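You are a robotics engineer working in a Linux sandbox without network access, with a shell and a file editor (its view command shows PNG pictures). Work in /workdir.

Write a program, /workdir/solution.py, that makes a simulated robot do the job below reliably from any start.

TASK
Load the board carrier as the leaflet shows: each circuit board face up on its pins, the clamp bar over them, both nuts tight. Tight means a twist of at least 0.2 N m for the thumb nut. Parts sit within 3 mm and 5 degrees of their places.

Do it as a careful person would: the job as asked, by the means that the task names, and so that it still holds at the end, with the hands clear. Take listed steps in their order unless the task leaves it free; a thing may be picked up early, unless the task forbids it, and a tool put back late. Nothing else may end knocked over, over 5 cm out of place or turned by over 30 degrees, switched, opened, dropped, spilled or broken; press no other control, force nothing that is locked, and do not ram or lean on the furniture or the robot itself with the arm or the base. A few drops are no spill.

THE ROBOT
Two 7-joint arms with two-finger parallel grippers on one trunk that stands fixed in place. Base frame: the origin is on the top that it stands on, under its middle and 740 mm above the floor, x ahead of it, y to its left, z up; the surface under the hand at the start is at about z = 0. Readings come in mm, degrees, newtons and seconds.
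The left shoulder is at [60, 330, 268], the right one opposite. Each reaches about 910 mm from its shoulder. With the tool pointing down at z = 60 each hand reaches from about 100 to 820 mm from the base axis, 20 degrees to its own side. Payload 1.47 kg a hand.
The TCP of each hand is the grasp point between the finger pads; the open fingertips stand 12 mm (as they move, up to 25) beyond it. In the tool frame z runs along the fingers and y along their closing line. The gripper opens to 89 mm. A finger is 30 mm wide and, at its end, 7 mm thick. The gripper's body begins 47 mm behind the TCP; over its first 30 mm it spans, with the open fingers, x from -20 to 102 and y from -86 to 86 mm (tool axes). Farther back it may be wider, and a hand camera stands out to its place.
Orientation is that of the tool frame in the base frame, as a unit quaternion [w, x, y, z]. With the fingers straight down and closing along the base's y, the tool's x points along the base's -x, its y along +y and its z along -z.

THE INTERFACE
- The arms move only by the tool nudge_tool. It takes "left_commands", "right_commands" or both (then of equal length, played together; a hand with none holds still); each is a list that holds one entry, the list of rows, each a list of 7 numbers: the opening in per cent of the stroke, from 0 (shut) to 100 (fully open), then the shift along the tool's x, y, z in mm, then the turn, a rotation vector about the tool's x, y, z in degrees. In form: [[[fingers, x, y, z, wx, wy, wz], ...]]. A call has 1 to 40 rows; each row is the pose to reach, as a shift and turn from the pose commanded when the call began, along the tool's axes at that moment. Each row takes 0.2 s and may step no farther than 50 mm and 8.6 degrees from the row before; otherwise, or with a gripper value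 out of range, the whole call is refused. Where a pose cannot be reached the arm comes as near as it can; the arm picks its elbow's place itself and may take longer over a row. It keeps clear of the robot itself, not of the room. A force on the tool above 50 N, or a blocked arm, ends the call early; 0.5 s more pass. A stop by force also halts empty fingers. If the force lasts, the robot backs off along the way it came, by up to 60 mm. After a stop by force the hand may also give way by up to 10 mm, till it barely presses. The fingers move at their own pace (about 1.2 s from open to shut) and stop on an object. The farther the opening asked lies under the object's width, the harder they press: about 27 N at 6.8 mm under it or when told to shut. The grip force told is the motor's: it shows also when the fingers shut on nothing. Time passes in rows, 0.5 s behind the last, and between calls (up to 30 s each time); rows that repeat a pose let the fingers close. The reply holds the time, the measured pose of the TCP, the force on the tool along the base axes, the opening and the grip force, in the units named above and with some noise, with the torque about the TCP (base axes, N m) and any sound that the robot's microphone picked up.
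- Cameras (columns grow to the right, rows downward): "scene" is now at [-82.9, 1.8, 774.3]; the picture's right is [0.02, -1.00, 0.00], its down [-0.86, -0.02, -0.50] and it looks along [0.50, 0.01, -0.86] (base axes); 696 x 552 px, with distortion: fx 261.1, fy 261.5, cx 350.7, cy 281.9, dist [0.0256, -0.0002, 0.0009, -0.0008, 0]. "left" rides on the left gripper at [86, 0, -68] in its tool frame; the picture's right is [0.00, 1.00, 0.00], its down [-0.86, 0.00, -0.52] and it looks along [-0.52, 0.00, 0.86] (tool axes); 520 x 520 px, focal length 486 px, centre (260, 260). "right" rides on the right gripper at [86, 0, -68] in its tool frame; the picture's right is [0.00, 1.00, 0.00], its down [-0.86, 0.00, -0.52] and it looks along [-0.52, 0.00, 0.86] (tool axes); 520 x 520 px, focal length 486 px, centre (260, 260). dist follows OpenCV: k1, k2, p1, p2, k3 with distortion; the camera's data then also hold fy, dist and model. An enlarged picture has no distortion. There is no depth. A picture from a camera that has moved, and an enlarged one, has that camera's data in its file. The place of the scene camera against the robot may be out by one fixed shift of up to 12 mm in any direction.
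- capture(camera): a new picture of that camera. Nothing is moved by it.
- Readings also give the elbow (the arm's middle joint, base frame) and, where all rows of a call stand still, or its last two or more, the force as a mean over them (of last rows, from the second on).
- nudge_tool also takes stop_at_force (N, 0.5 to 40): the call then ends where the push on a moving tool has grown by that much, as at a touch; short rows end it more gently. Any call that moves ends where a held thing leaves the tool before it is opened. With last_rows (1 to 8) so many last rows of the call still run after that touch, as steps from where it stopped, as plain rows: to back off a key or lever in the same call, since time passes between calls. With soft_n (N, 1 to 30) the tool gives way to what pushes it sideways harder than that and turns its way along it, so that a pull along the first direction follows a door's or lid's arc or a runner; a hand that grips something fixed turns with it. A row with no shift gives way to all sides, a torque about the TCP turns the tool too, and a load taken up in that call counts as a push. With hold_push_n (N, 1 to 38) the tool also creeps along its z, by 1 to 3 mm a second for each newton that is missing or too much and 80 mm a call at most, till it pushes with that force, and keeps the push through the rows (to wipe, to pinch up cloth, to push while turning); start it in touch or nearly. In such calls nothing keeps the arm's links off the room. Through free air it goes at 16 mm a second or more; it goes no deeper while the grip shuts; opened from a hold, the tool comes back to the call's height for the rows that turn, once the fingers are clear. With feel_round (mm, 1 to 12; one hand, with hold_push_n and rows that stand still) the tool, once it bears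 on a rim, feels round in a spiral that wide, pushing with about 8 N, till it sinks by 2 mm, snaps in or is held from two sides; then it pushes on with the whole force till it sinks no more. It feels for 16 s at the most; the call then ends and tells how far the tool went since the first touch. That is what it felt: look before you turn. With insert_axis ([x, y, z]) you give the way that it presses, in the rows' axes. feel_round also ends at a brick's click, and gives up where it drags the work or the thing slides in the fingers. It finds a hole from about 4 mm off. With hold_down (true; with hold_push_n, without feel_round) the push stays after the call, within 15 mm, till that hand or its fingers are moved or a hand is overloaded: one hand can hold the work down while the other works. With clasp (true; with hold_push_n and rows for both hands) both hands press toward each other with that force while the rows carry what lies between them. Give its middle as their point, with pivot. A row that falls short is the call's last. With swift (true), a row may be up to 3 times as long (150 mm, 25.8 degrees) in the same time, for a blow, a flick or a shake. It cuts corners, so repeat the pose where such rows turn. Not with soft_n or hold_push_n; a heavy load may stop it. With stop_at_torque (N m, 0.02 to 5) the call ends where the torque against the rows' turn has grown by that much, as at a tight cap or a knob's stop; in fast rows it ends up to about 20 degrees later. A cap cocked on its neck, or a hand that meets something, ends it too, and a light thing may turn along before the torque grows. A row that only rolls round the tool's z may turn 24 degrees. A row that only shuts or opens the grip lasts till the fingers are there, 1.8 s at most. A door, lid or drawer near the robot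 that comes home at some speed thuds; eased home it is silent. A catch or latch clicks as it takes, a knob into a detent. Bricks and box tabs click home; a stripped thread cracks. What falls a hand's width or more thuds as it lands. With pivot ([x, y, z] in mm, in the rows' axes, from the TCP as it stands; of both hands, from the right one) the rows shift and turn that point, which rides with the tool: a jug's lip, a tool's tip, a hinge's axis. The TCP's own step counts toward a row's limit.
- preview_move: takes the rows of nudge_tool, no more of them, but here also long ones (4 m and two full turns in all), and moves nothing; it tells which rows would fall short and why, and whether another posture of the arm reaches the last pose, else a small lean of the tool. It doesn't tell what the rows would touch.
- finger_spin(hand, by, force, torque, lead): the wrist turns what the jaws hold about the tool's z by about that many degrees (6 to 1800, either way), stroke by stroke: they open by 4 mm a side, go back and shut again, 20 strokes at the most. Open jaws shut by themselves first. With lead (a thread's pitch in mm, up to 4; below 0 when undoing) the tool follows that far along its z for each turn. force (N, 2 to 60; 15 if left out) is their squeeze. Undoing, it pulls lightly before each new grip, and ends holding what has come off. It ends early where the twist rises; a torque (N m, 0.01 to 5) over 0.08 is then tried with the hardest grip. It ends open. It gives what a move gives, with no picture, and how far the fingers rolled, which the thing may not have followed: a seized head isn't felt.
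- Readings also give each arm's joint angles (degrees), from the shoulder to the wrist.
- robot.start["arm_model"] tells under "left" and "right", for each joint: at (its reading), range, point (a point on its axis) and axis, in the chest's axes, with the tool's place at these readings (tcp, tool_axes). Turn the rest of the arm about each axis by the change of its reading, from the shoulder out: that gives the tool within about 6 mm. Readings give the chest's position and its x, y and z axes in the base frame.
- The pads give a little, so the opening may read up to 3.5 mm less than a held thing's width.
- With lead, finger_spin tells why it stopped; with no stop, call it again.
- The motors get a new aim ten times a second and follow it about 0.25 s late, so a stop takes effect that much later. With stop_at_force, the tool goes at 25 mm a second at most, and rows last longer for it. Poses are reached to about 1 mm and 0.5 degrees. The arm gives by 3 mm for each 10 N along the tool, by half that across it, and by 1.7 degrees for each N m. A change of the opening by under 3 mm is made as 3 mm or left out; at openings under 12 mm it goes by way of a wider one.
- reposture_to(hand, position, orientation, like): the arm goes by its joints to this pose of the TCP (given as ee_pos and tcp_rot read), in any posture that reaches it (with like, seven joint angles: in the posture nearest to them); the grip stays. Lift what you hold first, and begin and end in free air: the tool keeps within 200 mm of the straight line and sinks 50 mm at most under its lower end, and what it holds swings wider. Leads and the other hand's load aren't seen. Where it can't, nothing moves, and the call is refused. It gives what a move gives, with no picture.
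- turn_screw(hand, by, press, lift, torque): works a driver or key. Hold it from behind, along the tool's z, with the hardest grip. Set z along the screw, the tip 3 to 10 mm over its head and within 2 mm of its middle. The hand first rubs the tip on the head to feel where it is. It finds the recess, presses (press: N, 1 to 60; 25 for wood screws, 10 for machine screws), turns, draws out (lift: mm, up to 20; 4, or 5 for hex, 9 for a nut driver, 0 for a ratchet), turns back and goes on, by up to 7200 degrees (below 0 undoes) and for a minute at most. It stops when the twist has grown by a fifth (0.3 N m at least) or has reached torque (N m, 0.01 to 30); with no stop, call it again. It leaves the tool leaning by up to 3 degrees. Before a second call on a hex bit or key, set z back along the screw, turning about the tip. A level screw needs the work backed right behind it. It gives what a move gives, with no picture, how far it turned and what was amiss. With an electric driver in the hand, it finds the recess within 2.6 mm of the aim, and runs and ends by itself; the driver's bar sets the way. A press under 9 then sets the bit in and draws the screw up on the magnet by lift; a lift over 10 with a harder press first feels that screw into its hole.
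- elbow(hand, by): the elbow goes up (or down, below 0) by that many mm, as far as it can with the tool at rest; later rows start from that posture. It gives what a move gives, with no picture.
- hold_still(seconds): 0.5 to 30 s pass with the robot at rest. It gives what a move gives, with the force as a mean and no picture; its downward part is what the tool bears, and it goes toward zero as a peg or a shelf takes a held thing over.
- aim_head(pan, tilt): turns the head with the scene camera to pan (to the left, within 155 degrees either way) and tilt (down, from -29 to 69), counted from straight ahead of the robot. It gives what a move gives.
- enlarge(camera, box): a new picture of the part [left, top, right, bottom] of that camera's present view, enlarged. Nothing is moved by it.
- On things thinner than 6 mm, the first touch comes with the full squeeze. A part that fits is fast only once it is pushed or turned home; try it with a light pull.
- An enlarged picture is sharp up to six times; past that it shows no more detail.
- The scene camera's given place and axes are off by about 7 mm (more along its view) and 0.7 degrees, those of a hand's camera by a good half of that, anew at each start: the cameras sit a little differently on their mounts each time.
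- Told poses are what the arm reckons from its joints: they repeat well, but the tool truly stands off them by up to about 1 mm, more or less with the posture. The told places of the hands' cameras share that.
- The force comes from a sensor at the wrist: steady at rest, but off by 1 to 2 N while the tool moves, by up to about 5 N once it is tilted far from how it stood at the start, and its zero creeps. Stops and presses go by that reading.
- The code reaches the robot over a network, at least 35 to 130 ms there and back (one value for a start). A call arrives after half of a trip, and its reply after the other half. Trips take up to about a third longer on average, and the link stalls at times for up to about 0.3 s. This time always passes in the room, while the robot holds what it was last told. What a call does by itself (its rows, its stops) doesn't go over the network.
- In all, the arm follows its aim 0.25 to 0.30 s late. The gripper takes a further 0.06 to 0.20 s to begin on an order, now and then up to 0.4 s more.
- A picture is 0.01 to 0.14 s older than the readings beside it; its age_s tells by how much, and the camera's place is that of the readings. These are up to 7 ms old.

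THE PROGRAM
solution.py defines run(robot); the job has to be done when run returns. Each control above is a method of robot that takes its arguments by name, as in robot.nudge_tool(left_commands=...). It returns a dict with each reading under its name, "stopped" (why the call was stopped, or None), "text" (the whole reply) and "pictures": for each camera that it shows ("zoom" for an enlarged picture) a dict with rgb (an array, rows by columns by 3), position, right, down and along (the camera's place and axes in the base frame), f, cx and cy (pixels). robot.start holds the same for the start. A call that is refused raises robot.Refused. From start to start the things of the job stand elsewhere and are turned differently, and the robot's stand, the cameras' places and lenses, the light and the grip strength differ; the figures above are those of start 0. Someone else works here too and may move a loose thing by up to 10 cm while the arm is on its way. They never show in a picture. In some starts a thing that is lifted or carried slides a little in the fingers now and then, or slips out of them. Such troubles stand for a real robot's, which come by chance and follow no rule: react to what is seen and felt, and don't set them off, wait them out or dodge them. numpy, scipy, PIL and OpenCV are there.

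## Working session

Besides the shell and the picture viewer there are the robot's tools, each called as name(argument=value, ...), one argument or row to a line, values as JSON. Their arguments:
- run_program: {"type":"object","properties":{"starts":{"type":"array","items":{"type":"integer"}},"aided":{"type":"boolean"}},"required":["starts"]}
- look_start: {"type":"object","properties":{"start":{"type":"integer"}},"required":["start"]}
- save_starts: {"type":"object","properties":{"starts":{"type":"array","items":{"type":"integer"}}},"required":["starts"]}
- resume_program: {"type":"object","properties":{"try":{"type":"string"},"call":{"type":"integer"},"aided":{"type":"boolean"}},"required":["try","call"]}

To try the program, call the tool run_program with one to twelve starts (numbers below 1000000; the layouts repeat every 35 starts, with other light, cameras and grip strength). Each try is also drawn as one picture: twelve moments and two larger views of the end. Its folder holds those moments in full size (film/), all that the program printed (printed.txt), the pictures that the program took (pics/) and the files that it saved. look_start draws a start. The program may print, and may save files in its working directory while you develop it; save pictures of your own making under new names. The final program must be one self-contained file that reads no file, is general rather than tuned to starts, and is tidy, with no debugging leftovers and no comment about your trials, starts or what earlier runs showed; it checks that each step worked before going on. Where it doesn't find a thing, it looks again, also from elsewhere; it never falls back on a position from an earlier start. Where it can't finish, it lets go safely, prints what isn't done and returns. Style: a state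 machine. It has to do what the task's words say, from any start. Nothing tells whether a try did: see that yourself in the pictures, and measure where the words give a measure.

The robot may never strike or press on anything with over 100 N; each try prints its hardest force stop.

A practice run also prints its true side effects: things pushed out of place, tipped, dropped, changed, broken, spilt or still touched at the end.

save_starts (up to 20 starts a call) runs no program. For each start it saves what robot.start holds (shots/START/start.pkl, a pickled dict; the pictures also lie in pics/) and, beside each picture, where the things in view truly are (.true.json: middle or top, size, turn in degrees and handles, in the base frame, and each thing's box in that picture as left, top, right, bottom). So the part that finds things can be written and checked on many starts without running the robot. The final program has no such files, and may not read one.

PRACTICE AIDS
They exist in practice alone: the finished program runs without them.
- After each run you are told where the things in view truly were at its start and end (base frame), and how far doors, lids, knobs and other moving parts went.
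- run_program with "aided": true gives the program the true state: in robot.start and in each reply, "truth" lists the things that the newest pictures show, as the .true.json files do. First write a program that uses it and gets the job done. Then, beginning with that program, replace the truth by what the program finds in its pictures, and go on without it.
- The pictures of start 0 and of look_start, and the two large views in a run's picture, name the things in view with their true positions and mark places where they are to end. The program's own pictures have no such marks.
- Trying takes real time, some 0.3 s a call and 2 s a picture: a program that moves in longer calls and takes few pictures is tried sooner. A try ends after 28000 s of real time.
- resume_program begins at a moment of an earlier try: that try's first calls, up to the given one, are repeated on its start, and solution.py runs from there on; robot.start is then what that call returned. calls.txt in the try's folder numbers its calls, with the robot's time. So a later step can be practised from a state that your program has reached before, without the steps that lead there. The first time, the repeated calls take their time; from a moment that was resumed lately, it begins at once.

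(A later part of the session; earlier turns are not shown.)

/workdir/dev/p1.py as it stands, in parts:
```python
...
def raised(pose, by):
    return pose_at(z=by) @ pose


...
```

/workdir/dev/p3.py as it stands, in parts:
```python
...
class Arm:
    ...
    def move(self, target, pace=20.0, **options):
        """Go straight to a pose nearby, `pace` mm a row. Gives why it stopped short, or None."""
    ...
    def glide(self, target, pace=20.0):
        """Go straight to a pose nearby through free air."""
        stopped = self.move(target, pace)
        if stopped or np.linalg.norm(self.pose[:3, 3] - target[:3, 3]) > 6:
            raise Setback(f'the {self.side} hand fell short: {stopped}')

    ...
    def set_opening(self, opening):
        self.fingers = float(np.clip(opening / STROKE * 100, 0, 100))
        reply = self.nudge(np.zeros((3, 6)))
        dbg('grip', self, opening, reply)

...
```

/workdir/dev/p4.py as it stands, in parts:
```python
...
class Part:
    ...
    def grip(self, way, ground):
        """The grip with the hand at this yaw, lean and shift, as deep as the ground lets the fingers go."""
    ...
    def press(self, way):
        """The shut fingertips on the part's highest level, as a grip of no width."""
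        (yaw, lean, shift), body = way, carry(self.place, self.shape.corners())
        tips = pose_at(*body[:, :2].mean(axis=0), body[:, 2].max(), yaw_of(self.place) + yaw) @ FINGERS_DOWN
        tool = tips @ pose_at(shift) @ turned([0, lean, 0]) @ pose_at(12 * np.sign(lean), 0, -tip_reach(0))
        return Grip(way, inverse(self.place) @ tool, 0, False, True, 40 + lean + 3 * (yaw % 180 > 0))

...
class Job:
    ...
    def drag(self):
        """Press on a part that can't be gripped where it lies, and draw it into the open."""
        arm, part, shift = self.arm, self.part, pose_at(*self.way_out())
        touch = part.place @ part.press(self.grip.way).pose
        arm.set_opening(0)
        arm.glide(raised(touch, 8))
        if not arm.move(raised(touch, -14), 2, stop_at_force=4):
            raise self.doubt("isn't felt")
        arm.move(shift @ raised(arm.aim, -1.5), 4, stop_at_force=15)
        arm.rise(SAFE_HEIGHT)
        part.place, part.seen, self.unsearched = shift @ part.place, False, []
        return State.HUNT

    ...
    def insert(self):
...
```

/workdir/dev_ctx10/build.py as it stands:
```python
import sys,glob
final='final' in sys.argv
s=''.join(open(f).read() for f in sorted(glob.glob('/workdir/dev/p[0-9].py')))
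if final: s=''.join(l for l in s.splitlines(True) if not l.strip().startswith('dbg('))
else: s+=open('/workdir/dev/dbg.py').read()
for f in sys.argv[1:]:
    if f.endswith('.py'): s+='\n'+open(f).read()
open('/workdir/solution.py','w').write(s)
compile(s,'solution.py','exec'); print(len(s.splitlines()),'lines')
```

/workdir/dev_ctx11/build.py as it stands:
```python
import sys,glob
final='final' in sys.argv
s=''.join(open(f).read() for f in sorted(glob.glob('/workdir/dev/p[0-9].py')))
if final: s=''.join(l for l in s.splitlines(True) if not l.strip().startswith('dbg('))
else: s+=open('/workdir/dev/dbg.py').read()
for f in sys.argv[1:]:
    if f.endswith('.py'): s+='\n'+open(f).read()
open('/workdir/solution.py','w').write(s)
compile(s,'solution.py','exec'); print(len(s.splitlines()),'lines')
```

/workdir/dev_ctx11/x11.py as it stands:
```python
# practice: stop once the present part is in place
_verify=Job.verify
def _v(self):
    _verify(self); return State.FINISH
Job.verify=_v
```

```bash
cd /workdir && cut -c1-330 runs/046_start312/log.txt | head -120
```

```text
RESUMED 366.4 366.4
STATE RECOVER first nut t=366 call 0
   move [166.1 350.8 110. ] err [ -0.2   0.  -57.5   0.    0.   -0. ] F [0.1 0.5 0.5] T [-0.09 -0.01  0.01] o 34.4  ["right hand out of reach, approached as far as the arm can: row 1 (row 1: the arm would meet the robot's body; short by 4.0 mm and 0.0 degrees)"]
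   move [194.6 350.8 110. ] err [ 0.05 -0.2   0.7   0.    0.   -0.  ] F [0.2 0.4 0.5] T [-0.07  0.02 -0.01] o 34.4  
STATE APPROACH first nut t=369 call 2
   pick [(14.4, 'left', (180, -28, 0), 7.4), (15.2, 'left', (210, -28, 0), 7.4), (16.8, 'right', (180, -15, 0), 3.9)]
   grip 35.0 -> 34.8 0.0 F [-0.6 -0.2 -0.6] 
   go right [411.  79. 299.] q [ 77.  14. -27.  90.  -4.  78.  40.] dq 2.7 err [-0.77 -1.4   0.56  0.1  -0.04 -0.06] 
   go right [ 492. -254.  478.] q [ 70.   0. -60.  75.   0. 105.   0.] dq 10.7 err [ 0.24  0.67  0.54 -0.21 -0.24 -0.21] 
   go left [197. 350.  85.] q [ 117.   56. -114.  165.   38.   83.  -42.] dq 0.7 err [-0.19  0.31 -0.11  0.   -0.25  0.  ] 
   move [197.1 350.4  85. ] err [-0.22 -0.21  0.09  0.   -0.13  0.  ] F [-0.4 -0.3 -0.5] T [ 0.02 -0.04 -0.03] o 34.8  
   cands v001_left [('nut_overturned', 144, 333, 25, 0, 0.37, 0.31), ('nut', 133, 378, 18, 0, 0.28, 0.28), ('nut_on_its_side', 139, 379, 35, 0, 0.29, 0.21), ('nut_on_its_side', 140, 322, 28, 0, 0.13, 0.13)]
approach: the first nut isn't where it was
STATE RECOVER first nut t=380 call 8
   move [197.1 350.4 110. ] err [-0.32 -0.01  0.1   0.   -0.13  0.  ] F [-0.2 -0.2 -0.7] T [ 0.02  0.   -0.01] o 34.8  
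STATE SURVEY first nut t=384 call 9
   go left [492. 254. 478.] q [ 70.   0. -60.  75.   0. 105.   0.] dq 1.3 err [-0.21 -0.64 -0.5  -0.22  0.13 -0.23] 
   fit carrier v004_scene [216.37  25.27  10.85] yaw -110.77 tilt 0.17 score 1.00 seen 1.00
STATE LOCATE first nut t=386 call 14
   found [('nut', 393, -63, 0, 1.0)]
STATE CHOOSE first nut t=386 call 14
STATE HUNT first nut t=386 call 14
   grip 89.0 -> 88.8 0.1 F [-0.5 -0.5 -0.7] 
   go left [227. 390. 210.] q [ -8. -68.  -9. 165.  -9.  82.  20.] dq 0.3 err [-0.02 -0.47  0.39  0.09  0.14 -0.26] 
   move [226.6 390.4 210. ] err [ 0.04  0.2   0.01 -0.02  0.11 -0.12] F [-0.4 -0.2 -0.4] T [ 0.03 -0.06  0.  ] o 88.8  
   cands v006_left [('nut', 114, 397, 17, 0, 0.9, 0.9), ('nut_leaning', 116, 397, 28, 0, 0.74, 0.74), ('nut_leaning', 125, 399, 40, 0, 0.73, 0.6), ('nut_overturned', 116, 397, 20, 0, 0.39, 0.38)]
   fit nut v006_left [114.35 396.67  18.  ] yaw 0.00 tilt 0.00 score 0.90 seen 1.00
STATE APPROACH first nut t=393 call 18
   pick [(117.6, 'left', (15, 70, -8), 113.0)]
   grip 9.0 -> 9.6 0.0 F [-0.3  0.2 -0.4] 
   go left [195. 418.  58.] q [ 46.  59. -64. 133.  25.  98. 136.] dq 0.3 err [ 0.26  0.14 -0.57  0.16 -0.22 -0.16] 
   move [194.5 418.2  58.1] err [ 0.1  -0.05  0.44  0.34 -0.2  -0.03] F [-0.4 -0.5 -0.6] T [-0.01  0.01 -0.06] o 9.6  
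   cands v007_left [('nut', 115, 397, 17, 0, 0.67, 0.67), ('nut', 115, 397, 17, 0, 0.67, 0.67), ('nut_leaning', 130, 400, 43, 0, 0.69, 0.53), ('nut_leaning', 128, 399, 40, 0, 0.65, 0.51)]
   fit nut v007_left [115.84 396.65  18.  ] yaw 0.00 tilt 0.00 score 0.67 seen 1.00
STATE DRAG first nut t=405 call 22
   ways out [(-0.68, array([28., 28.,  0.])), (-0.68, array([20., 35.,  0.])), (-0.66, array([35., 20.,  0.])), (-0.64, array([10., 39.,  0.]))]
   grip 0 -> 0.0 22.4 F [-0.6 -0.2 -0.4] 
   move [141.6 403.5  45.6] err [-0.06  0.15  0.55  0.18 -0.11 -0.01] F [-0.9 -0.3 -0.7] T [-0.03  0.01 -0.02] o 0.0  
   move [141.6 403.5  23.6] err [-0.16  0.05 16.95  0.19 -0.21 -0.  ] F [-0.4 -0.1  0.2] T [-0.02 -0.03 -0.02] o 0.0 stopped in row 5 (left hand): the force on the tool changed by as much 
   move [161.6 438.2  39. ] err [-0.16  0.11 -0.2   0.19 -0.05 -0.02] F [-0.6 -0.9 -0.5] T [ 0.01 -0.01 -0.11] o 0.0  
   move [161.6 438.2 110. ] err [-0.26 -0.19 -0.2   0.35 -0.2  -0.03] F [-0.7 -0.4 -0.6] T [-0.02  0.01 -0.04] o 0.0  
STATE HUNT first nut t=417 call 27
   grip 89.0 -> 88.8 0.1 F [-0.7 -0.4 -0.7] 
   go left [290. 158. 320.] q [ 67.  -2. -62. 120.  38. 119. 142.] dq 2.0 err [ 0.58 -0.11  0.23  0.05 -0.17 -0.09] 
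   go left [305. 160. 360.] q [ 39. -28. -24. 125.  24.  96.  84.] dq 2.1 err [-0.25 -0.31 -0.65 -0.07  0.29  0.09] 
   go left [205. 471. 210.] q [-33. -60.  -9. 163.  -8.  77.  -6.] dq 0.4 err [-0.05  0.09 -0.51 -0.35  0.02 -0.12] 
   move [205.1 471.3 210. ] err [ 0.   -0.31  0.31 -0.24  0.05 -0.12] F [-0.4 -0.6 -1. ] T [ 0.09 -0.06  0.01] o 88.8  
   cands v008_left [('nut', 113, 396, 18, 0, 0.8, 0.8), ('nut_leaning', 115, 398, 29, 0, 0.77, 0.77), ('nut_on_its_side', 110, 396, 12, 0, 0.69, 0.53), ('nut_leaning', 124, 405, 46, 0, 0.75, 0.56)]
   fit nut v008_left [113.04 396.43  18.  ] yaw 0.00 tilt 0.00 score 0.80 seen 1.00
STATE APPROACH first nut t=427 call 33
approach: the first nut seems out of reach
STATE RECOVER first nut t=427 call 33
STATE SURVEY first nut t=427 call 33
   go left [363. 327. 349.] q [ 21. -35. -22. 127.   1.  87.  12.] dq 0.9 err [-0.54 -0.62  0.31 -0.01 -0.02 -0.08] 
   go left [492. 254. 478.] q [ 70.   0. -60.  75.   0. 105.   0.] dq 5.8 err [-0.3  -0.02 -0.2  -0.12 -0.1   0.22] 
   fit carrier v011_scene [216.38  25.36  10.79] yaw -110.77 tilt 0.17 score 1.00 seen 1.00
STATE LOCATE first nut t=437 call 39
   found [('nut', 393, -63, 0, 1.0)]
STATE CHOOSE first nut t=437 call 39
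STATE HUNT first nut t=437 call 39
   grip 89.0 -> 88.8 0.0 F [-0.6 -0.2 -0.5] 
   go left [361. 309. 349.] q [ 18. -34. -17. 127.   3.  87.   2.] dq 0.2 err [-0.61 -0.61 -0.11  0.18  0.03 -0.22] 
   go left [215. 445. 210.] q [-28. -62.  -7. 164.  -6.  78. -20.] dq 0.6 err [ 0.49  0.09 -0.   -0.23  0.09  0.25] 
   move [214.6 445.2 210. ] err [ 0.4   0.1   0.   -0.23  0.09  0.25] F [-0.6 -0.4 -0.6] T [ 0.06 -0.09  0.  ] o 88.8  
   cands v013_left [('nut', 113, 397, 17, 0, 0.84, 0.84), ('nut', 113, 397, 17, 0, 0.84, 0.84), ('nut', 113, 397, 17, 0, 0.84, 0.84), ('nut_leaning', 115, 397, 28, 0, 0.79, 0.79)]
   fit nut v013_left [113.24 396.83  18.  ] yaw 0.00 tilt 0.00 score 0.84 seen 1.00
STATE APPROACH first nut t=444 call 44
   pick [(122.7, 'left', (15, 70, -8), 113.0)]
   grip 9.0 -> 8.8 0.1 F [-0.4 -0.5 -0.8] 
   go left [247. 266. 194.] q [ 23. -12. -33. 143.  19.  97.  76.] dq 2.3 err [-0.71  0.33 -0.67  0.16  0.03 -0.08] 
   go left [193. 418.  58.] q [ 46.  59. -64. 133.  25.  98. 136.] dq 0.4 err [-0.26  0.01 -0.25 -0.11  0.01 -0.22] 
   move [193.4 418.3  58.1] err [ 0.21 -0.2  -0.16  0.07  0.04 -0.09] F [-0.5 -0.9 -0.5] T [ 0.02  0.01 -0.12] o 8.8  
   cands v014_left [('nut', 115, 397, 18, 0, 0.63, 0.63), ('nut', 115, 397, 18, 0, 0.63, 0.63), ('nut_leaning', 118, 398, 30, 0, 0.66, 0.64), ('nut_leaning', 121, 397, 35, 0, 0.52, 0.45)]
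   fit nut v014_left [115.16 396.91  18.  ] yaw -0.00 tilt 0.00 score 0.63 seen 1.00
STATE DRAG first nut t=458 call 49
   ways out [(-0.68, array([28., 28.,  0.])), (-0.68, array([20., 35.,  0.])), (-0.65, array([35., 20.,  0.])), (-0.64, array([10., 39.,  0.]))]
   grip 0 -> 0.0 22.4 F [-0.5 -0.6 -0.5] 
   move [140.9 403.8  45.6] err [ 0.71 -0.31  0.05  0.08  0.19 -0.12] F [-0.5 -0.3 -0.8] T [-0.02  0.04 -0.03] o 0.0  
   move [140.9 403.8  23.6] err [ 0.81 -0.41 16.65  0.08  0.19 -0.12] F [ 0.  -0.3  0.4] T [-0.03  0.02 -0.04] o 0.0 stopped in row 5 (left hand): the force on the tool changed by as much 
   move [160.9 438.4  38.7] err [ 0.31  0.35  0.    0.08  0.19 -0.12] F [-0.1 -0.4 -0.6] T [-0.02  0.02 -0.07] o 0.0  
   move [160.9 438.4 110. ] err [-0.09 -0.55  0.5   0.08  0.03 -0.1 ] F [-0.5 -0.5 -0.7] T [-0.02  0.03 -0.07] o 0.0  
STATE HUNT first nut t=470 call 54
   grip 89.0 -> 88.4 0.1 F [-0.2 -0.5 -0.7] 
   go left [221. 258. 340.] q [ 23. -23. -27. 129.  21. 122.  76.] dq 2.4 err [-0.19 -0.22 -0.17 -0.22 -0.08  0.07] 
   go left [210. 404. 210.] q [-11. -71. -11. 166. -10.  85. -34.] dq 0.2 err [ 0.51 -0.29 -0.51  0.05  0.22  0.15] 
   move [210.3 404.2 210. ] err [ 0.58 -0.2   0.51  0.05  0.22  0.04] F [-0.3 -0.4 -0.4] T [ 0.06 -0.05  0.  ] o 88.4  
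   cands v015_left [('nut', 112, 399, 16, 0, 0.85, 0.85), ('nut_leaning', 116, 398, 30, 0, 0.78, 0.77), ('nut_leaning', 121, 398, 35, 0, 0.73, 0.65), ('nut_on_its_side', 113, 400, 14, 0, 0.61, 0.48)]
   fit nut v015_left [111.52 398.58  15.89] yaw 0.00 tilt 0.00 score 0.85 seen 1.00
STATE APPROACH first nut t=479 call 59
approach: the first nut seems out of reach
STATE RECOVER first nut t=479 call 59
STATE SURVEY first nut t=479 call 59
   go left [352. 291. 349.] q [ 27. -35. -22. 127.   3.  89.  -8.] dq 1.4 err [ 0.7   0.43 -0.2   0.02 -0.23  0.  ] 
   go left [492. 254. 478.] q [ 70.   0. -60.  75.   0. 105.   0.] dq 5.6 err [ 0.44  0.16  0.3   0.23 -0.02 -0.23] 
   fit carrier v018_scene [216.38  25.34  10.78] yaw -110.77 tilt 0.16 score 1.00 seen 1.00
STATE LOCATE first nut t=487 call 65
   found [('nut', 393, -63, 0, 1.0)]
STATE CHOOSE first nut t=487 call 65
STATE HUNT first nut t=487 call 65
   grip 89.0 -> 88.4 0.0 F [-0.4 -0.2 -0.7] 
   go left [361. 310. 349.] q [ 18. -34. -17. 127.   3.  87.   2.] dq 0.3 err [ 0.26 -0.05  0.41 -0.01  0.26  0.11] 
   go left [214. 445. 210.] q [-28. -63.  -7. 164.  -6.  79. -20.] dq 0.7 err [-0.15 -0.47 -0.   -0.23  0.09  0.14] 
   move [213.9 445.5 210. ] err [ 0.27 -0.06  0.   -0.34 -0.03  0.14] F [-0.4 -0.6 -0.8] T [ 0.08 -0.06  0.  ] o 88.4  
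   cands v020_left [('nut', 113, 398, 18, 0, 0.86, 0.86), ('nut', 113, 398, 18, 0, 0.86, 0.86), ('nut', 113, 398, 18, 0, 0.86, 0.86), ('nut_leaning', 114, 399, 28, 0, 0.8, 0.8)]
   fit nut v020_left [113.03 398.11  18.  ] yaw 0.00 tilt 0.00 score 0.86 seen 1.00
STATE APPROACH first nut t=494 call 70
   pick [(127.6, 'left', (15, 70, -8), 113.0)]
   grip 9.0 -> 8.4 0.0 F [-0.5 -0.3 -0.9] 
   go left [247. 267. 194.] q [ 23. -12. -33. 143.  19.  97.  76.] dq 1.9 err [-0.14  0.64 -0.2   0.06  0.06 -0.12] 
   go left [193. 420.  58.] q [ 46.  59. -64. 133.  25.  97. 136.] dq 0.4 err [-0.31  0.33 -0.66  0.18 -0.2   0.  ] 
   move [193.2 419.6  58.1] err [ 0.41  0.11  0.34  0.21 -0.18  0.16] F [-0.3 -0.5 -1. ] T [-0.03  0.09 -0.08] o 8.4  
   cands v021_left [('nut', 115, 398, 17, 0, 0.67, 0.67), ('nut', 115, 398, 17, 0, 0.67, 0.67), ('nut', 115, 398, 17, 0, 0.67, 0.67), ('nut_leaning', 129, 401, 43, 0, 0.68, 0.51)]
   fit nut v021_left [115.41 398.24  18.  ] yaw 0.01 tilt 0.00 score 0.67 seen 1.00
STATE DRAG first nut t=508 call 75
   ways out [(-0.7, array([28., 28.,  0.])), (-0.7, array([20., 35.,  0.])), (-0.67, array([35., 20.,  0.])), (-0.66, array([10., 39.,  0.]))]
   grip 0 -> 0.0 20.4 F [-0.7 -0.8 -1.3] 
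   move [141.1 405.1  45.6] err [ 0.56  0.07  0.35  0.2  -0.09  0.15] F [-0.5 -0.6 -0.6] T [-0.01  0.02 -0.08] o 0.0  
   move [141.1 405.1  23.6] err [ 0.36 -0.23 16.95  0.14 -0.08  0.24] F [-0.5 -0.5  0.3] T [-0.01  0.01 -0.06] o 0.0 stopped in row 5 (left hand): the force on the tool changed by as much 
   move [161.1 439.8  39. ] err [ 0.86 -0.27 -0.5   0.2  -0.09  0.15] F [-0.8 -0.6 -0.6] T [-0.01  0.   -0.07] o 0.0  
   move [161.1 439.8 110. ] err [ 0.76 -0.47 -0.3   0.21 -0.03  0.14] F [-0.5 -0.5 -0.8] T [-0.02  0.05 -0.07] o 0.0  
```

```bash
cd /workdir && grep -E "pick|fit nut|ways out|STATE (DRAG|GRASP|STAGE|WIND)|out of reach" runs/046_start312/log.txt | cut -c1-170 | tail -62
```

```text
   fit nut v021_left [115.41 398.24  18.  ] yaw 0.01 tilt 0.00 score 0.67 seen 1.00
STATE DRAG first nut t=508 call 75
   ways out [(-0.7, array([28., 28.,  0.])), (-0.7, array([20., 35.,  0.])), (-0.67, array([35., 20.,  0.])), (-0.66, array([10., 39.,  0.]))]
   fit nut v022_left [113.41 399.71  18.  ] yaw -0.00 tilt 0.00 score 0.85 seen 1.00
   pick [(109.1, 'left', (30, 55, -8), 98.0)]
   fit nut v023_left [115.23 399.94  18.  ] yaw -0.00 tilt 0.00 score 0.65 seen 1.00
STATE DRAG first nut t=542 call 90
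   ways out [(-0.72, array([28., 28.,  0.])), (-0.72, array([20., 35.,  0.])), (-0.69, array([35., 20.,  0.])), (-0.68, array([10., 39.,  0.]))]
   fit nut v024_left [114.02 399.62  18.  ] yaw 0.00 tilt 0.00 score 0.89 seen 1.00
   pick [(114.0, 'left', (30, 55, -8), 98.0)]
   fit nut v025_left [115.13 399.9   18.  ] yaw 0.00 tilt 0.00 score 0.67 seen 1.00
STATE DRAG first nut t=575 call 105
   ways out [(-0.72, array([28., 28.,  0.])), (-0.72, array([20., 35.,  0.])), (-0.69, array([35., 20.,  0.])), (-0.68, array([10., 39.,  0.]))]
   fit nut v026_left [114.46 400.1   18.  ] yaw -0.00 tilt 0.00 score 0.88 seen 1.00
   pick [(119.0, 'left', (30, 55, -8), 98.0)]
   fit nut v027_left [115.61 400.33  18.  ] yaw 0.00 tilt 0.00 score 0.67 seen 1.00
STATE DRAG first nut t=608 call 120
   ways out [(-0.73, array([28., 28.,  0.])), (-0.73, array([20., 35.,  0.])), (-0.7, array([35., 20.,  0.])), (-0.69, array([10., 39.,  0.]))]
   fit nut v028_left [114.53 400.09  18.  ] yaw -0.00 tilt 0.00 score 0.88 seen 1.00
   pick [(124.0, 'left', (30, 55, -8), 98.0)]
   fit nut v029_left [115.92 400.18  18.  ] yaw 0.01 tilt 0.00 score 0.62 seen 1.00
STATE DRAG first nut t=641 call 135
   ways out [(-0.73, array([28., 28.,  0.])), (-0.73, array([20., 35.,  0.])), (-0.7, array([35., 20.,  0.])), (-0.69, array([10., 39.,  0.]))]
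   fit nut v030_left [114.61 401.18  18.  ] yaw 0.00 tilt 0.00 score 0.85 seen 1.00
   pick [(129.2, 'left', (30, 55, -8), 98.0)]
   fit nut v031_left [116.09 401.51  18.  ] yaw 0.01 tilt 0.00 score 0.65 seen 1.00
STATE DRAG first nut t=676 call 152
   ways out [(-0.75, array([28., 28.,  0.])), (-0.75, array([20., 35.,  0.])), (-0.72, array([35., 20.,  0.])), (-0.71, array([10., 39.,  0.]))]
   fit nut v032_left [113.8  402.92  18.  ] yaw 0.00 tilt 0.00 score 0.92 seen 1.00
   pick [(114.5, 'left', (0, 70, -8), 110.0)]
   fit nut v033_left [116.38 402.46  18.  ] yaw 0.00 tilt 0.00 score 0.73 seen 1.00
STATE DRAG first nut t=710 call 169
   ways out [(-0.76, array([28., 28.,  0.])), (-0.76, array([20., 35.,  0.])), (-0.73, array([35., 20.,  0.])), (-0.73, array([10., 39.,  0.]))]
   fit nut v034_left [113.83 407.41  18.  ] yaw -0.00 tilt 0.00 score 0.98 seen 1.00
   pick [(102.4, 'left', (15, 55, -8), 98.0)]
   fit nut_leaning v035_left [116.35 407.22  27.2 ] yaw -178.22 tilt 0.00 score 0.72 seen 1.00
   pick [(99.1, 'left', (180, 55, -8), 95.0)]
   fit nut v036_left [115.9  407.15  18.  ] yaw -0.02 tilt 0.00 score 0.75 seen 1.00
   pick [(102.2, 'left', (195, 55, -8), 98.0)]
   fit nut v037_left [115.72 407.6   18.  ] yaw -0.00 tilt 0.00 score 0.80 seen 1.00
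STATE DRAG first nut t=756 call 193
   ways out [(-0.83, array([20., 35.,  0.])), (-0.82, array([28., 28.,  0.])), (-0.8, array([10., 39.,  0.])), (-0.79, array([35., 20.,  0.]))]
   fit nut v038_left [112.59 410.59  18.  ] yaw -0.00 tilt 0.00 score 1.00 seen 1.00
   pick [(99.5, 'left', (0, 55, -8), 95.0)]
   fit nut v039_left [114.63 410.6   18.  ] yaw 0.02 tilt 0.00 score 0.70 seen 1.00
STATE DRAG first nut t=792 call 210
   ways out [(-0.86, array([20., 35.,  0.])), (-0.85, array([28., 28.,  0.])), (-0.83, array([10., 39.,  0.])), (-0.81, array([35., 20.,  0.]))]
   fit nut v040_left [113.7  411.44  18.  ] yaw 0.00 tilt 0.00 score 0.98 seen 1.00
   pick [(104.3, 'left', (0, 55, -8), 95.0)]
   fit nut_leaning v041_left [116.4  410.24  29.27] yaw 112.94 tilt 0.00 score 0.77 seen 1.00
   pick [(101.6, 'left', (255, 55, -8), 98.0), (102.1, 'left', (240, 55, -8), 98.0), (103.1, 'left', (270, 55, -8), 98.0), (103.5, 'left', (225, 55, -8), 98.0)]
   fit nut_leaning v042_left [118.9  411.42  34.73] yaw -106.99 tilt 0.00 score 0.72 seen 1.00
   pick [(101.0, 'left', (120, 55, -8), 98.0), (101.2, 'left', (105, 55, -8), 98.0), (102.0, 'left', (90, 55, -8), 98.0)]
   fit nut v043_left [115.11 410.79  18.  ] yaw -0.00 tilt 0.00 score 0.80 seen 1.00
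   pick [(15.9, 'left', (330, -28, 0), 7.4)]
   fit nut v044_left [114.7  410.14  18.  ] yaw -106.99 tilt 0.00 score 0.85 seen 1.00
STATE GRASP first nut t=845 call 238
STATE STAGE first nut t=856 call 244
   pick [(-0.8, 'left', (90, 0, 0), 0.2), (-0.8, 'right', (210, 0, 0), 0.2), (-0.8, 'right', (240, 0, 0), 0.2), (-0.8, 'left', (120, 0, 0), 0.2)]
   fit nut v046_left [217.1   24.38  52.6 ] yaw 129.23 tilt 0.00 score 0.85 seen 1.00
STATE GRASP first nut t=881 call 256
STATE WIND first nut t=898 call 268
```

```bash
cd /workdir && ls runs/046_start312/ | grep -E "v00[67]" ; python - <<'E'
import cv2, numpy as np
a=cv2.imread('/workdir/runs/046_start312/v006_left_nut.jpg'); b=cv2.imread('/workdir/runs/046_start312/v007_left_nut.jpg')
cv2.imwrite('/workdir/m0.png',cv2.resize(np.hstack([a,b]),None,fx=0.8,fy=0.8))
E
```

```text
v006_left.pkl
v006_left_nut.jpg
v007_left.pkl
v007_left_nut.jpg
```

View /workdir/m0.png

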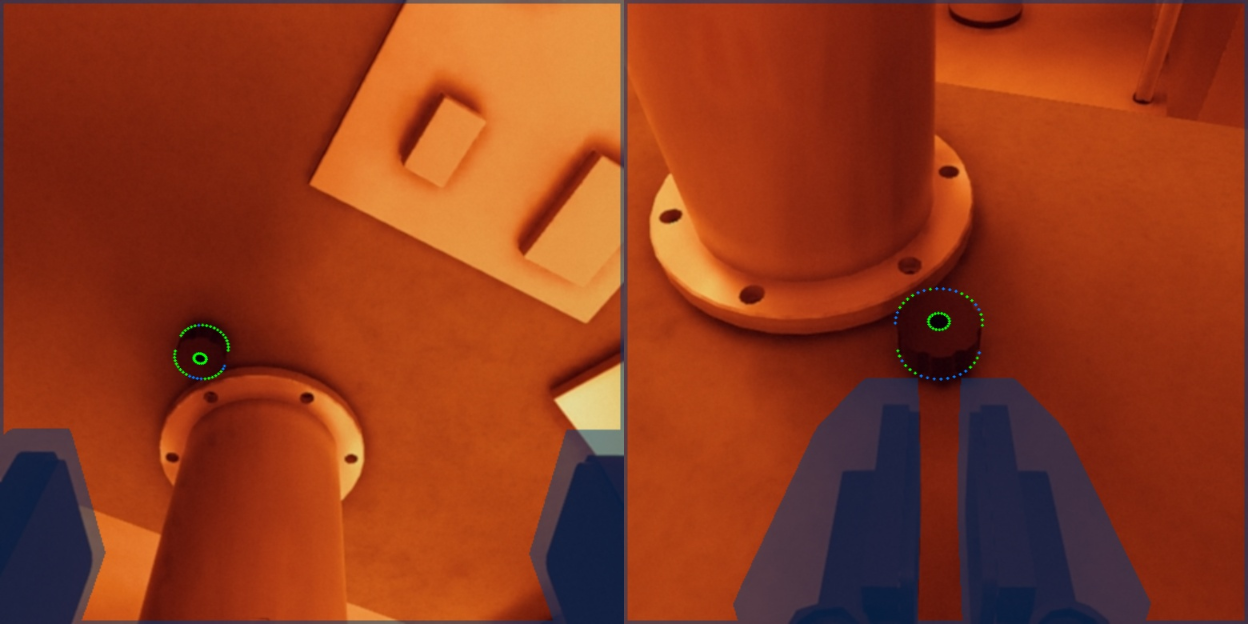

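```bash
cd /workdir && python - <<'E'
import sys; sys.path.insert(0,'/workdir/dev'); from ed import *
sub(p4,'''        touch = part.place @ part.press(self.grip.way).pose
        arm.set_opening(0)
        arm.glide(raised(touch, 8))
        if not arm.move(raised(touch, -14), 2, stop_at_force=4):
''','''        edge, middle = (part.place @ part.press(way).pose for way in (self.grip.way, (*self.grip.way[:2], 0)))
        arm.set_opening(0)
        arm.glide(raised(edge, 8))
        arm.move(raised(middle, 8), 1)      # as far as the robot's own body lets it
        if not arm.move(raised(arm.aim, -22), 2, stop_at_force=4):
''')
E
python dev/build.py dev/_resume.py dev/x11.py
```

```text
1987 lines
```

resume_program(
  try="runs/043_start312",
  call=244,
  aided=true,
)

```text
start 312: the program ran to its end; ended at 1200 s after 401 calls; force stops 0; side effects: none; picture: runs/047_start312/film.png
truly, at the start (base frame, mm): board carrier middle [216.0, 25.0, 20.0], turned -110.0 degrees; narrow circuit board middle [367.0, 357.0, 16.0], turned -87.0 degrees; large circuit board middle [321.0, -248.0, 16.0], turned -114.0 degrees; small circuit board middle [271.0, 351.0, 16.0], turned -87.0 degrees; square circuit board middle [372.0, 273.0, 16.0], turned -87.0 degrees; square circuit board middle [408.0, -287.0, 16.0], turned 66.0 degrees; narrow circuit board middle [287.0, -325.0, 16.0], turned 66.0 degrees; large circuit board middle [276.0, 268.0, 16.0], turned 93.0 degrees; small circuit board middle [374.0, -363.0, 16.0], turned 66.0 degrees; clamp bar middle [501.0, -41.0, 6.0], turned 89.0 degrees; thumb nut middle [157.0, 350.0, 9.0], turned 0.0 degrees; thumb nut middle [393.0, -62.0, 9.0], turned 14.0 degrees; leaflet middle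 [645.0, -29.0, 133.0], turned -89.0 degrees; board rest middle [347.0, -306.0, 8.0], turned -114.0 degrees; board rest middle [322.0, 312.0, 8.0], turned -87.0 degrees
truly, at the end (base frame, mm): board carrier middle [216.0, 25.0, 20.0], turned -110.0 degrees; narrow circuit board middle [295.0, 112.0, 22.0], turned -111.0 degrees; large circuit board middle [271.0, 46.0, 22.0], turned -110.0 degrees; small circuit board middle [237.0, -15.0, 22.0], turned -110.0 degrees; square circuit board middle [212.0, -81.0, 22.0], turned -110.0 degrees; square circuit board middle [220.0, 131.0, 22.0], turned 70.0 degrees; narrow circuit board middle [186.0, 69.0, 22.0], turned 70.0 degrees; large circuit board middle [162.0, 4.0, 22.0], turned 70.0 degrees; small circuit board middle [148.0, -66.0, 22.0], turned 70.0 degrees; clamp bar middle [216.0, 25.0, 29.0], turned 70.0 degrees; thumb nut middle [267.0, 162.0, 45.0], turned -79.0 degrees; thumb nut middle [393.0, -62.0, 9.0], turned 14.0 degrees
approach: the first nut isn't where it was
approach: the first nut isn't where it was
approach: the first nut isn't where it was
approach: the first nut seems out of reach
Not done: the second nut isn't in place; the first nut isn't tight
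```

```bash
cd /workdir && grep -E -A7 "STATE DRAG" runs/047_start312/log.txt | cut -c1-250 | head -44;  grep -E "pick|fit nut" runs/047_start312/log.txt | cut -c1-100 | head -70
```

```text
STATE DRAG first nut t=402 call 22
   ways out [(-0.68, array([28., 28.,  0.])), (-0.68, array([20., 35.,  0.])), (-0.66, array([35., 20.,  0.])), (-0.64, array([10., 39.,  0.]))]
   grip 0 -> 0.0 22.6 F [-0.5 -0.5  0. ] 
   move [141.4 403.5  45.6] err [-0.23 -0.06  0.45  0.11  0.05  0.06] F [-0.4 -0.4 -0.3] T [ 0.   -0.03 -0.05] o 0.0  
   move [133.7 401.4  45.6] err [ 0.9   0.51  0.05  0.01  0.04 -0.  ] F [-0.5 -0.4 -0.3] T [ 0.   -0.02 -0.06] o 0.0  
   move [133.7 401.4  23.6] err [ 1.3   0.71 16.75  0.01  0.04 -0.  ] F [-0.8 -0.3  0.1] T [-0.03  0.02 -0.02] o 0.0 stopped in row 5 (left hand): the force on the tool changed by as much 
   move [153.7 436.   38.8] err [ 1.4  -0.23 -0.4   0.01  0.04 -0.  ] F [-0.4 -0.5 -0.6] T [-0.01  0.02 -0.07] o 0.0  
   move [153.7 436.  110. ] err [ 1.7   0.17  0.3   0.01  0.04 -0.  ] F [-0.7 -0.3 -0.4] T [-0.01 -0.02 -0.03] o 0.0  
--
STATE DRAG first nut t=439 call 39
   ways out [(-0.7, array([28., 28.,  0.])), (-0.7, array([20., 35.,  0.])), (-0.68, array([35., 20.,  0.])), (-0.66, array([10., 39.,  0.]))]
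   grip 0 -> 0.0 22.6 F [-0.9 -0.7 -0.5] 
   move [142.2 404.6  45.6] err [-0.68  0.15  0.05  0.08  0.03 -0.1 ] F [-0.4 -0.5 -0.5] T [-0.01  0.01 -0.08] o 0.0  
   move [134.5 402.6  45.6] err [-0.66  0.13 -0.25  0.08 -0.13 -0.08] F [-0.4 -0.5 -0.9] T [-0.03  0.06 -0.07] o 0.0  
   move [134.5 402.6  23.6] err [ 0.04  0.53 16.75  0.08 -0.13 -0.08] F [ 0.  -0.2  0.2] T [-0.02  0.03 -0.05] o 0.0 stopped in row 5 (left hand): the force on the tool changed by as much 
   move [154.5 437.2  38.8] err [-0.06 -0.52  0.4   0.08 -0.13 -0.08] F [-0.8 -0.5 -0.4] T [ 0.   -0.02 -0.05] o 0.0  
   move [154.5 437.2 110. ] err [-0.26  0.08  0.    0.08 -0.13 -0.08] F [-0.4 -0.5 -0.7] T [-0.02  0.04 -0.07] o 0.0  
--
STATE DRAG first nut t=501 call 71
   ways out [(-0.72, array([28., 28.,  0.])), (-0.71, array([20., 35.,  0.])), (-0.69, array([35., 20.,  0.])), (-0.68, array([10., 39.,  0.]))]
   grip 0 -> 0.0 22.3 F [-0.7 -0.4 -0.2] 
   move [134.6 409.3  49.7] err [-0.78  0.07  0.59  0.02  0.01  0.09] F [-0.4 -0.4 -0.7] T [-0.01  0.02 -0.04] o 0.0  
   move [127.7 405.3  49.7] err [4.35 2.87 0.69 0.02 0.01 0.09] F [-0.4 -0.4 -0.9] T [-0.04  0.03 -0.03] o 0.0  ["left hand out of reach, approached as far as the arm can: row 7 (row 7: the arm would meet the robot's body; short by 4.0 mm and 0.0 deg
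   move [132.  408.2  28.4] err [ 0.  -0.2 15.8 -0.  -0.   0. ] F [-0.4 -0.3  0.2] T [ 0.01 -0.02 -0.04] o 0.0 stopped in row 5 (left hand): the force on the tool changed by as much 
   move [166.6 428.2  42.7] err [-0.14 -0.3  -0.2  -0.   -0.    0.  ] F [-0.7 -0.8 -0.6] T [ 0.02 -0.03 -0.05] o 0.0  
   move [166.6 428.2 110. ] err [-0.34 -0.2  -0.3  -0.   -0.    0.  ] F [-0.5 -0.7 -0.9] T [-0.02  0.02 -0.05] o 0.0  
--
STATE DRAG first nut t=560 call 101
   ways out [(-0.72, array([28., 28.,  0.])), (-0.72, array([20., 35.,  0.])), (-0.7, array([35., 20.,  0.])), (-0.68, array([10., 39.,  0.]))]
   grip 0 -> 0.0 20.8 F [-0.4 -1.  -0.7] 
   move [134.7 409.5  49.7] err [-0.24 -0.11  0.09  0.15  0.17  0.  ] F [-0.6 -0.6 -0.8] T [-0.01  0.01 -0.05] o 0.0  
   move [127.8 405.5  49.7] err [3.79 2.39 0.29 0.15 0.17 0.  ] F [-0.6 -0.6 -0.7] T [ 0.    0.   -0.05] o 0.0  ["left hand out of reach, approached as far as the arm can: row 7 (row 7: the arm would meet the robot's body; short by 4.0 mm and 0.0 deg
   move [131.6 407.9  28. ] err [ 0.5 -0.1 16.2  0.  -0.  -0. ] F [-0.6 -0.8 -0.1] T [ 0.05  0.03 -0.11] o 0.0 stopped in row 5 (left hand): the force on the tool changed by as much 
   move [166.2 427.9  42.7] err [ 0.36  0.4   0.3   0.   -0.   -0.  ] F [-0.2 -0.8 -0.7] T [ 0.02  0.03 -0.09] o 0.0  
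   move [166.2 427.9 110. ] err [ 0.46 -0.5   0.   -0.18 -0.2  -0.06] F [-0.5 -0.7 -0.7] T [ 0.01  0.   -0.07] o 0.0  
--
STATE DRAG first nut t=595 call 116
   ways out [(-0.73, array([28., 28.,  0.])), (-0.73, array([20., 35.,  0.])), (-0.71, array([35., 20.,  0.])), (-0.69, array([10., 39.,  0.]))]
   grip 0 -> 0.0 21.1 F [-0.6 -1.1 -0.7] 
   move [135.6 409.6  49.7] err [-0.11 -0.14  0.69 -0.06  0.12  0.17] F [-0.6 -0.7 -0.6] T [ 0.01 -0.01 -0.05] o 0.0  
   move [128.7 405.6  49.7] err [ 4.02  2.46  0.59 -0.06  0.12  0.17] F [-0.3 -0.9 -0.7] T [ 0.02  0.02 -0.09] o 0.0  ["left hand out of reach, approached as far as the arm can: row 8 (row 8: the arm would meet the robot's body; short by 3.0 mm and 0
   move [132.7 408.1  28.3] err [ 0.  -0.3 15.9  0.  -0.   0. ] F [-0.3 -0.4  0.3] T [ 0.03 -0.01 -0.06] o 0.0 stopped in row 5 (left hand): the force on the tool changed by as much 
   move [143.1 446.7  42.7] err [-0.85 -0.74 -0.5   0.   -0.    0.  ] F [-0.6 -0.9 -0.4] T [ 0.05 -0.04 -0.08] o 0.0  
   move [143.1 446.7 110. ] err [-1.05 -0.84  0.   -0.07 -0.12 -0.04] F [-0.3 -0.7 -1.1] T [-0.02  0.06 -0.07] o 0.0  
   pick [(14.4, 'left', (180, -28, 0), 7.4), (15.2, 'left', (210, -28, 0), 7.4), (16.8, 'right', (18
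   fit nut v006_left [114.15 396.65  18.  ] yaw -0.00 tilt 0.00 score 0.90 seen 1.00
   pick [(117.6, 'left', (15, 70, -8), 113.0)]
   fit nut v007_left [115.7  396.57  18.  ] yaw -0.00 tilt 0.00 score 0.65 seen 1.00
   fit nut v008_left [114.53 397.76  18.  ] yaw -0.00 tilt 0.00 score 0.83 seen 1.00
   pick [(122.5, 'left', (15, 70, -8), 113.0)]
   fit nut v009_left [116.46 397.75  18.  ] yaw 0.01 tilt 0.00 score 0.68 seen 1.00
   fit nut_leaning v010_left [116.04 399.23  27.2 ] yaw -151.96 tilt 0.00 score 0.72 seen 1.00
   pick [(103.5, 'left', (180, 55, -8), 95.0)]
   fit nut v016_left [115.38 398.56  18.  ] yaw 0.00 tilt 0.00 score 0.84 seen 1.00
   pick [(108.9, 'left', (30, 55, -8), 98.0)]
   fit nut v017_left [116.45 398.86  18.  ] yaw 0.01 tilt 0.00 score 0.53 seen 1.00
   fit nut v018_left [115.22 398.74  18.  ] yaw -0.00 tilt 0.00 score 0.89 seen 1.00
   pick [(114.0, 'left', (30, 55, -8), 98.0)]
   fit nut v024_left [115.31 398.58  18.  ] yaw 0.00 tilt 0.00 score 0.85 seen 1.00
   pick [(118.7, 'left', (30, 55, -8), 98.0)]
   fit nut v025_left [116.61 399.04  18.  ] yaw 0.00 tilt 0.00 score 0.68 seen 1.00
   fit nut v026_left [115.77 399.2   18.  ] yaw -0.00 tilt 0.00 score 0.89 seen 1.00
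   pick [(123.8, 'left', (30, 55, -8), 98.0)]
   fit nut v027_left [117.48 399.17  18.  ] yaw -0.01 tilt 0.00 score 0.72 seen 1.00
   fit nut v028_left [114.28 398.56  18.  ] yaw 0.00 tilt 0.00 score 0.85 seen 1.00
   pick [(127.4, 'left', (15, 70, -8), 113.0), (128.8, 'left', (30, 55, -8), 98.0)]
   fit nut v029_left [116.35 398.4   18.  ] yaw 0.00 tilt 0.00 score 0.65 seen 1.00
   fit nut v030_left [115.71 404.18  18.  ] yaw -0.00 tilt 0.00 score 0.97 seen 1.00
   pick [(102.6, 'left', (15, 55, -8), 98.0)]
   fit nut v031_left [117.37 404.11  18.  ] yaw -0.00 tilt 0.00 score 0.73 seen 1.00
   fit nut v032_left [114.59 407.33  18.  ] yaw 0.00 tilt 0.00 score 1.00 seen 1.00
   pick [(101.1, 'left', (0, 55, -8), 95.0)]
   fit nut v033_left [116.38 407.12  18.  ] yaw 0.01 tilt 0.00 score 0.67 seen 1.00
   fit nut v034_left [114.94 407.7   18.  ] yaw -0.00 tilt 0.00 score 0.95 seen 1.00
   pick [(104.6, 'left', (0, 55, -8), 95.0)]
   fit nut v035_left [116.72 407.86  18.  ] yaw 0.00 tilt 0.00 score 0.78 seen 1.00
   fit nut v036_left [112.87 409.04  18.  ] yaw -0.00 tilt 0.00 score 1.00 seen 1.00
   pick [(107.3, 'left', (15, 55, -8), 98.0)]
   fit nut v037_left [114.6  409.27  18.  ] yaw 0.00 tilt 0.00 score 0.72 seen 1.00
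   fit nut v038_left [112.68 409.51  18.  ] yaw -0.00 tilt 0.00 score 1.00 seen 1.00
   pick [(109.6, 'left', (0, 55, -8), 95.0)]
   fit nut v039_left [114.6 409.3  18. ] yaw -0.00 tilt 0.00 score 0.73 seen 1.00
   fit nut v040_left [110.64 410.59  18.  ] yaw -0.00 tilt 0.00 score 1.00 seen 1.00
   pick [(107.3, 'left', (15, 55, -8), 98.0)]
   fit nut v041_left [112.13 410.44  18.  ] yaw -0.00 tilt 0.00 score 0.78 seen 1.00
   fit nut v042_left [107.6  409.96  18.  ] yaw -0.00 tilt 0.00 score 0.96 seen 1.00
   pick [(112.6, 'left', (15, 55, -8), 98.0)]
   fit nut v043_left [109.43 409.69  18.  ] yaw 0.01 tilt 0.00 score 0.78 seen 1.00
   fit nut v044_left [105.39 408.85  18.  ] yaw 0.00 tilt 0.00 score 0.98 seen 1.00
   pick [(117.1, 'left', (15, 70, -8), 113.0)]
   fit nut v045_left [107.07 408.9   18.  ] yaw -0.00 tilt 0.00 score 0.63 seen 1.00
   fit nut v046_left [102.89 407.08  15.73] yaw -0.00 tilt 0.00 score 0.80 seen 1.00
   fit nut v051_left [104.29 407.95  18.  ] yaw -0.00 tilt 0.00 score 0.98 seen 1.00
   pick [(123.1, 'left', (15, 70, -8), 113.0)]
   fit nut v052_left [106.22 408.63  18.  ] yaw 0.01 tilt 0.00 score 0.57 seen 1.00
   fit nut v053_left [103.77 406.58  18.  ] yaw 0.00 tilt 0.00 score 0.87 seen 1.00
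   pick [(128.3, 'left', (15, 70, -8), 113.0)]
   fit nut v054_left [105.78 406.89  18.  ] yaw 0.01 tilt 0.00 score 0.58 seen 1.00
   fit nut v055_left [101.19 408.57  15.92] yaw 0.00 tilt 0.00 score 0.82 seen 1.00
   pick [(132.6, 'left', (15, 70, -8), 113.0)]
   fit nut v056_left [104.59 409.85  18.  ] yaw 0.00 tilt 0.00 score 0.68 seen 1.00
   fit nut v057_left [109.   421.03  18.  ] yaw -0.00 tilt 0.00 score 0.98 seen 1.00
   pick [(15.2, 'left', (210, -28, 0), 7.4)]
   fit nut v058_left [109.69 420.38  18.  ] yaw -0.00 tilt 0.00 score 0.85 seen 1.00
   pick [(-0.8, 'left', (330, 0, 0), 0.2), (-0.8, 'right', (60, 0, 0), 0.2), (-0.8, 'right', (90, 0,
   fit nut v060_left [216.85  25.78  52.6 ] yaw -80.77 tilt 0.00 score 0.82 seen 1.00
```

```bash
cd /workdir && python - <<'E'
import sys; sys.path.insert(0,'/workdir/dev'); from ed import *
sub(p4,'''        arm.move(shift @ raised(arm.aim, -1.5), 4, stop_at_force=15)
''','''        arm.move(raised(arm.aim, -1.5))
        arm.move(shift @ arm.aim, 4, stop_at_force=15)
''')
E
cat > dev/x13.py <<'E'
# practice: few tries only
MOST_TRIES=6
E
python dev/build.py dev/_resume.py dev/x11.py dev/x13.py
```

```text
1991 lines
```

resume_program(
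  try="runs/043_start312",
  call=244,
  aided=true,
)

```text
start 312: the program ran to its end; ended at 545 s after 93 calls; force stops 0; side effects: none; picture: runs/048_start312/film.png
truly, at the start (base frame, mm): board carrier middle [216.0, 25.0, 20.0], turned -110.0 degrees; narrow circuit board middle [367.0, 357.0, 16.0], turned -87.0 degrees; large circuit board middle [321.0, -248.0, 16.0], turned -114.0 degrees; small circuit board middle [271.0, 351.0, 16.0], turned -87.0 degrees; square circuit board middle [372.0, 273.0, 16.0], turned -87.0 degrees; square circuit board middle [408.0, -287.0, 16.0], turned 66.0 degrees; narrow circuit board middle [287.0, -325.0, 16.0], turned 66.0 degrees; large circuit board middle [276.0, 268.0, 16.0], turned 93.0 degrees; small circuit board middle [374.0, -363.0, 16.0], turned 66.0 degrees; clamp bar middle [501.0, -41.0, 6.0], turned 89.0 degrees; thumb nut middle [157.0, 350.0, 9.0], turned 0.0 degrees; thumb nut middle [393.0, -62.0, 9.0], turned 14.0 degrees; leaflet middle [645.0, -29.0, 133.0], turned -89.0 degrees; board rest middle [347.0, -306.0, 8.0], turned -114.0 degrees; board rest middle [322.0, 312.0, 8.0], turned -87.0 degrees
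truly, at the end (base frame, mm): board carrier middle [216.0, 25.0, 20.0], turned -110.0 degrees; narrow circuit board middle [295.0, 112.0, 22.0], turned -111.0 degrees; large circuit board middle [271.0, 46.0, 22.0], turned -110.0 degrees; small circuit board middle [237.0, -15.0, 22.0], turned -110.0 degrees; square circuit board middle [212.0, -81.0, 22.0], turned -110.0 degrees; square circuit board middle [220.0, 131.0, 22.0], turned 70.0 degrees; narrow circuit board middle [186.0, 69.0, 22.0], turned 70.0 degrees; large circuit board middle [162.0, 4.0, 22.0], turned 70.0 degrees; small circuit board middle [148.0, -66.0, 22.0], turned 70.0 degrees; clamp bar middle [216.0, 25.0, 29.0], turned 70.0 degrees; thumb nut middle [267.0, 162.0, 45.0], turned -127.0 degrees; thumb nut middle [393.0, -62.0, 9.0], turned 14.0 degrees
approach: the first nut isn't where it was
Not done: the second nut isn't in place; the first nut isn't tight
```

```bash
cd /workdir; grep -E -A8 "STATE DRAG" runs/048_start312/log.txt | cut -c1-200 | head -30;  grep -E "pick|fit nut" runs/048_start312/log.txt | cut -c1-100 | head -30
```

```text
STATE DRAG first nut t=401 call 22
   ways out [(-0.68, array([28., 28.,  0.])), (-0.67, array([20., 35.,  0.])), (-0.65, array([35., 20.,  0.])), (-0.64, array([10., 39.,  0.]))]
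   grip 0 -> 0.0 22.8 F [-0.6 -0.2 -0.5] 
   move [141.4 403.2  45.6] err [-0.24 -0.31  0.25 -0.05  0.05  0.09] F [-0.6 -0.3 -0.5] T [-0.01 -0.01 -0.03] o 0.0  
   move [133.7 401.1  45.6] err [ 1.49  0.86  0.25  0.01  0.04 -0.  ] F [-0.4 -0.2 -0.5] T [-0.02  0.01 -0.03] o 0.0  
   move [133.7 401.1  23.6] err [ 1.59  0.26 16.75  0.01  0.04 -0.  ] F [-0.7 -0.4  0.3] T [-0.01 -0.02 -0.04] o 0.0 stopped in row 5 (left hand): the force on the tool changed by as much 
   move [133.7 401.1  38.8] err [ 1.59  0.36  1.5   0.01  0.2  -0.02] F [-0.2 -0.6  3.5] T [-0.03  0.04 -0.06] o 0.0  
   move [153.7 435.8  38.8] err [ 0.69 -0.28  1.4   0.19  0.38  0.09] F [-1.7 -1.9  4.9] T [-0.08  0.09  0.  ] o 0.0  
   move [153.7 435.8 110. ] err [ 1.79  0.02 -0.1   0.11  0.05  0.06] F [-0.4 -0.2 -0.6] T [-0.02  0.02 -0.03] o 0.0  
   pick [(14.4, 'left', (180, -28, 0), 7.4), (15.2, 'left', (210, -28, 0), 7.4), (16.8, 'right', (18
   fit nut v006_left [114.21 396.71  18.  ] yaw -0.00 tilt 0.00 score 0.90 seen 1.00
   pick [(117.6, 'left', (15, 70, -8), 113.0)]
   fit nut v007_left [115.71 396.32  18.  ] yaw 0.00 tilt 0.00 score 0.63 seen 1.00
   fit nut v008_left [133.09 430.2   18.  ] yaw -0.00 tilt 0.00 score 0.97 seen 1.00
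   pick [(11.3, 'left', (210, -28, 0), 7.4), (13.3, 'left', (180, -28, 0), 7.4), (16.8, 'left', (0, 
   fit nut v009_left [134.42 429.22  18.  ] yaw -0.00 tilt 0.00 score 0.93 seen 1.00
   pick [(-0.8, 'left', (330, 0, 0), 0.2), (-0.8, 'right', (60, 0, 0), 0.2), (-0.8, 'right', (90, 0,
   fit nut v011_left [216.22  26.14  52.6 ] yaw -0.00 tilt 0.00 score 0.82 seen 1.00
```

```bash
cd /workdir && python dev/build.py dev/_resume.py dev/x11.py
```

```text
1988 lines
```

resume_program(
  try="runs/043_start288",
  call=130,
  aided=true,
)

```text
start 288: the program ran to its end; ended at 253 s after 32 calls; force stops 0; side effects: none; picture: runs/049_start288/film.png
truly, at the start (base frame, mm): board carrier middle [285.0, 35.0, 20.0], turned -97.0 degrees; narrow circuit board middle [308.0, 400.0, 16.0], turned -87.0 degrees; large circuit board middle [211.0, -215.0, 16.0], turned -92.0 degrees; small circuit board middle [212.0, 395.0, 16.0], turned -87.0 degrees; square circuit board middle [312.0, 317.0, 16.0], turned -87.0 degrees; square circuit board middle [307.0, -219.0, 16.0], turned 88.0 degrees; narrow circuit board middle [208.0, -299.0, 16.0], turned 88.0 degrees; large circuit board middle [217.0, 311.0, 16.0], turned 93.0 degrees; small circuit board middle [304.0, -303.0, 16.0], turned 88.0 degrees; clamp bar middle [431.0, 64.0, 6.0], turned -88.0 degrees; thumb nut middle [492.0, 301.0, 9.0], turned 147.0 degrees; thumb nut middle [431.0, -185.0, 9.0], turned 1.0 degrees; leaflet middle [586.0, 12.0, 133.0], turned -87.0 degrees; board rest middle [262.0, 356.0, 8.0], turned -87.0 degrees; board rest middle [257.0, -259.0, 8.0], turned -92.0 degrees
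truly, at the end (base frame, mm): board carrier middle [285.0, 35.0, 20.0], turned -97.0 degrees; narrow circuit board middle [346.0, 163.0, 17.0], turned -94.0 degrees; large circuit board middle [334.0, 68.0, 22.0], turned -97.0 degrees; small circuit board middle [315.0, 1.0, 22.0], turned -96.0 degrees; square circuit board middle [307.0, -69.0, 22.0], turned -97.0 degrees; square circuit board middle [307.0, -219.0, 16.0], turned 88.0 degrees; narrow circuit board middle [208.0, -299.0, 16.0], turned 88.0 degrees; large circuit board middle [217.0, 311.0, 16.0], turned 93.0 degrees; small circuit board middle [304.0, -303.0, 16.0], turned 88.0 degrees; clamp bar middle [431.0, 64.0, 6.0], turned -88.0 degrees; thumb nut middle [492.0, 301.0, 9.0], turned 147.0 degrees; thumb nut middle [431.0, -185.0, 9.0], turned 1.0 degrees
Not done: the square board on pad 5 isn't in place; the narrow board on pad 6 isn't in place; the large board on pad 7 isn't in place; the small board on pad 8 isn't in place; the clamp bar isn't in place; the first nut isn't in place; the second nut isn't in place
```

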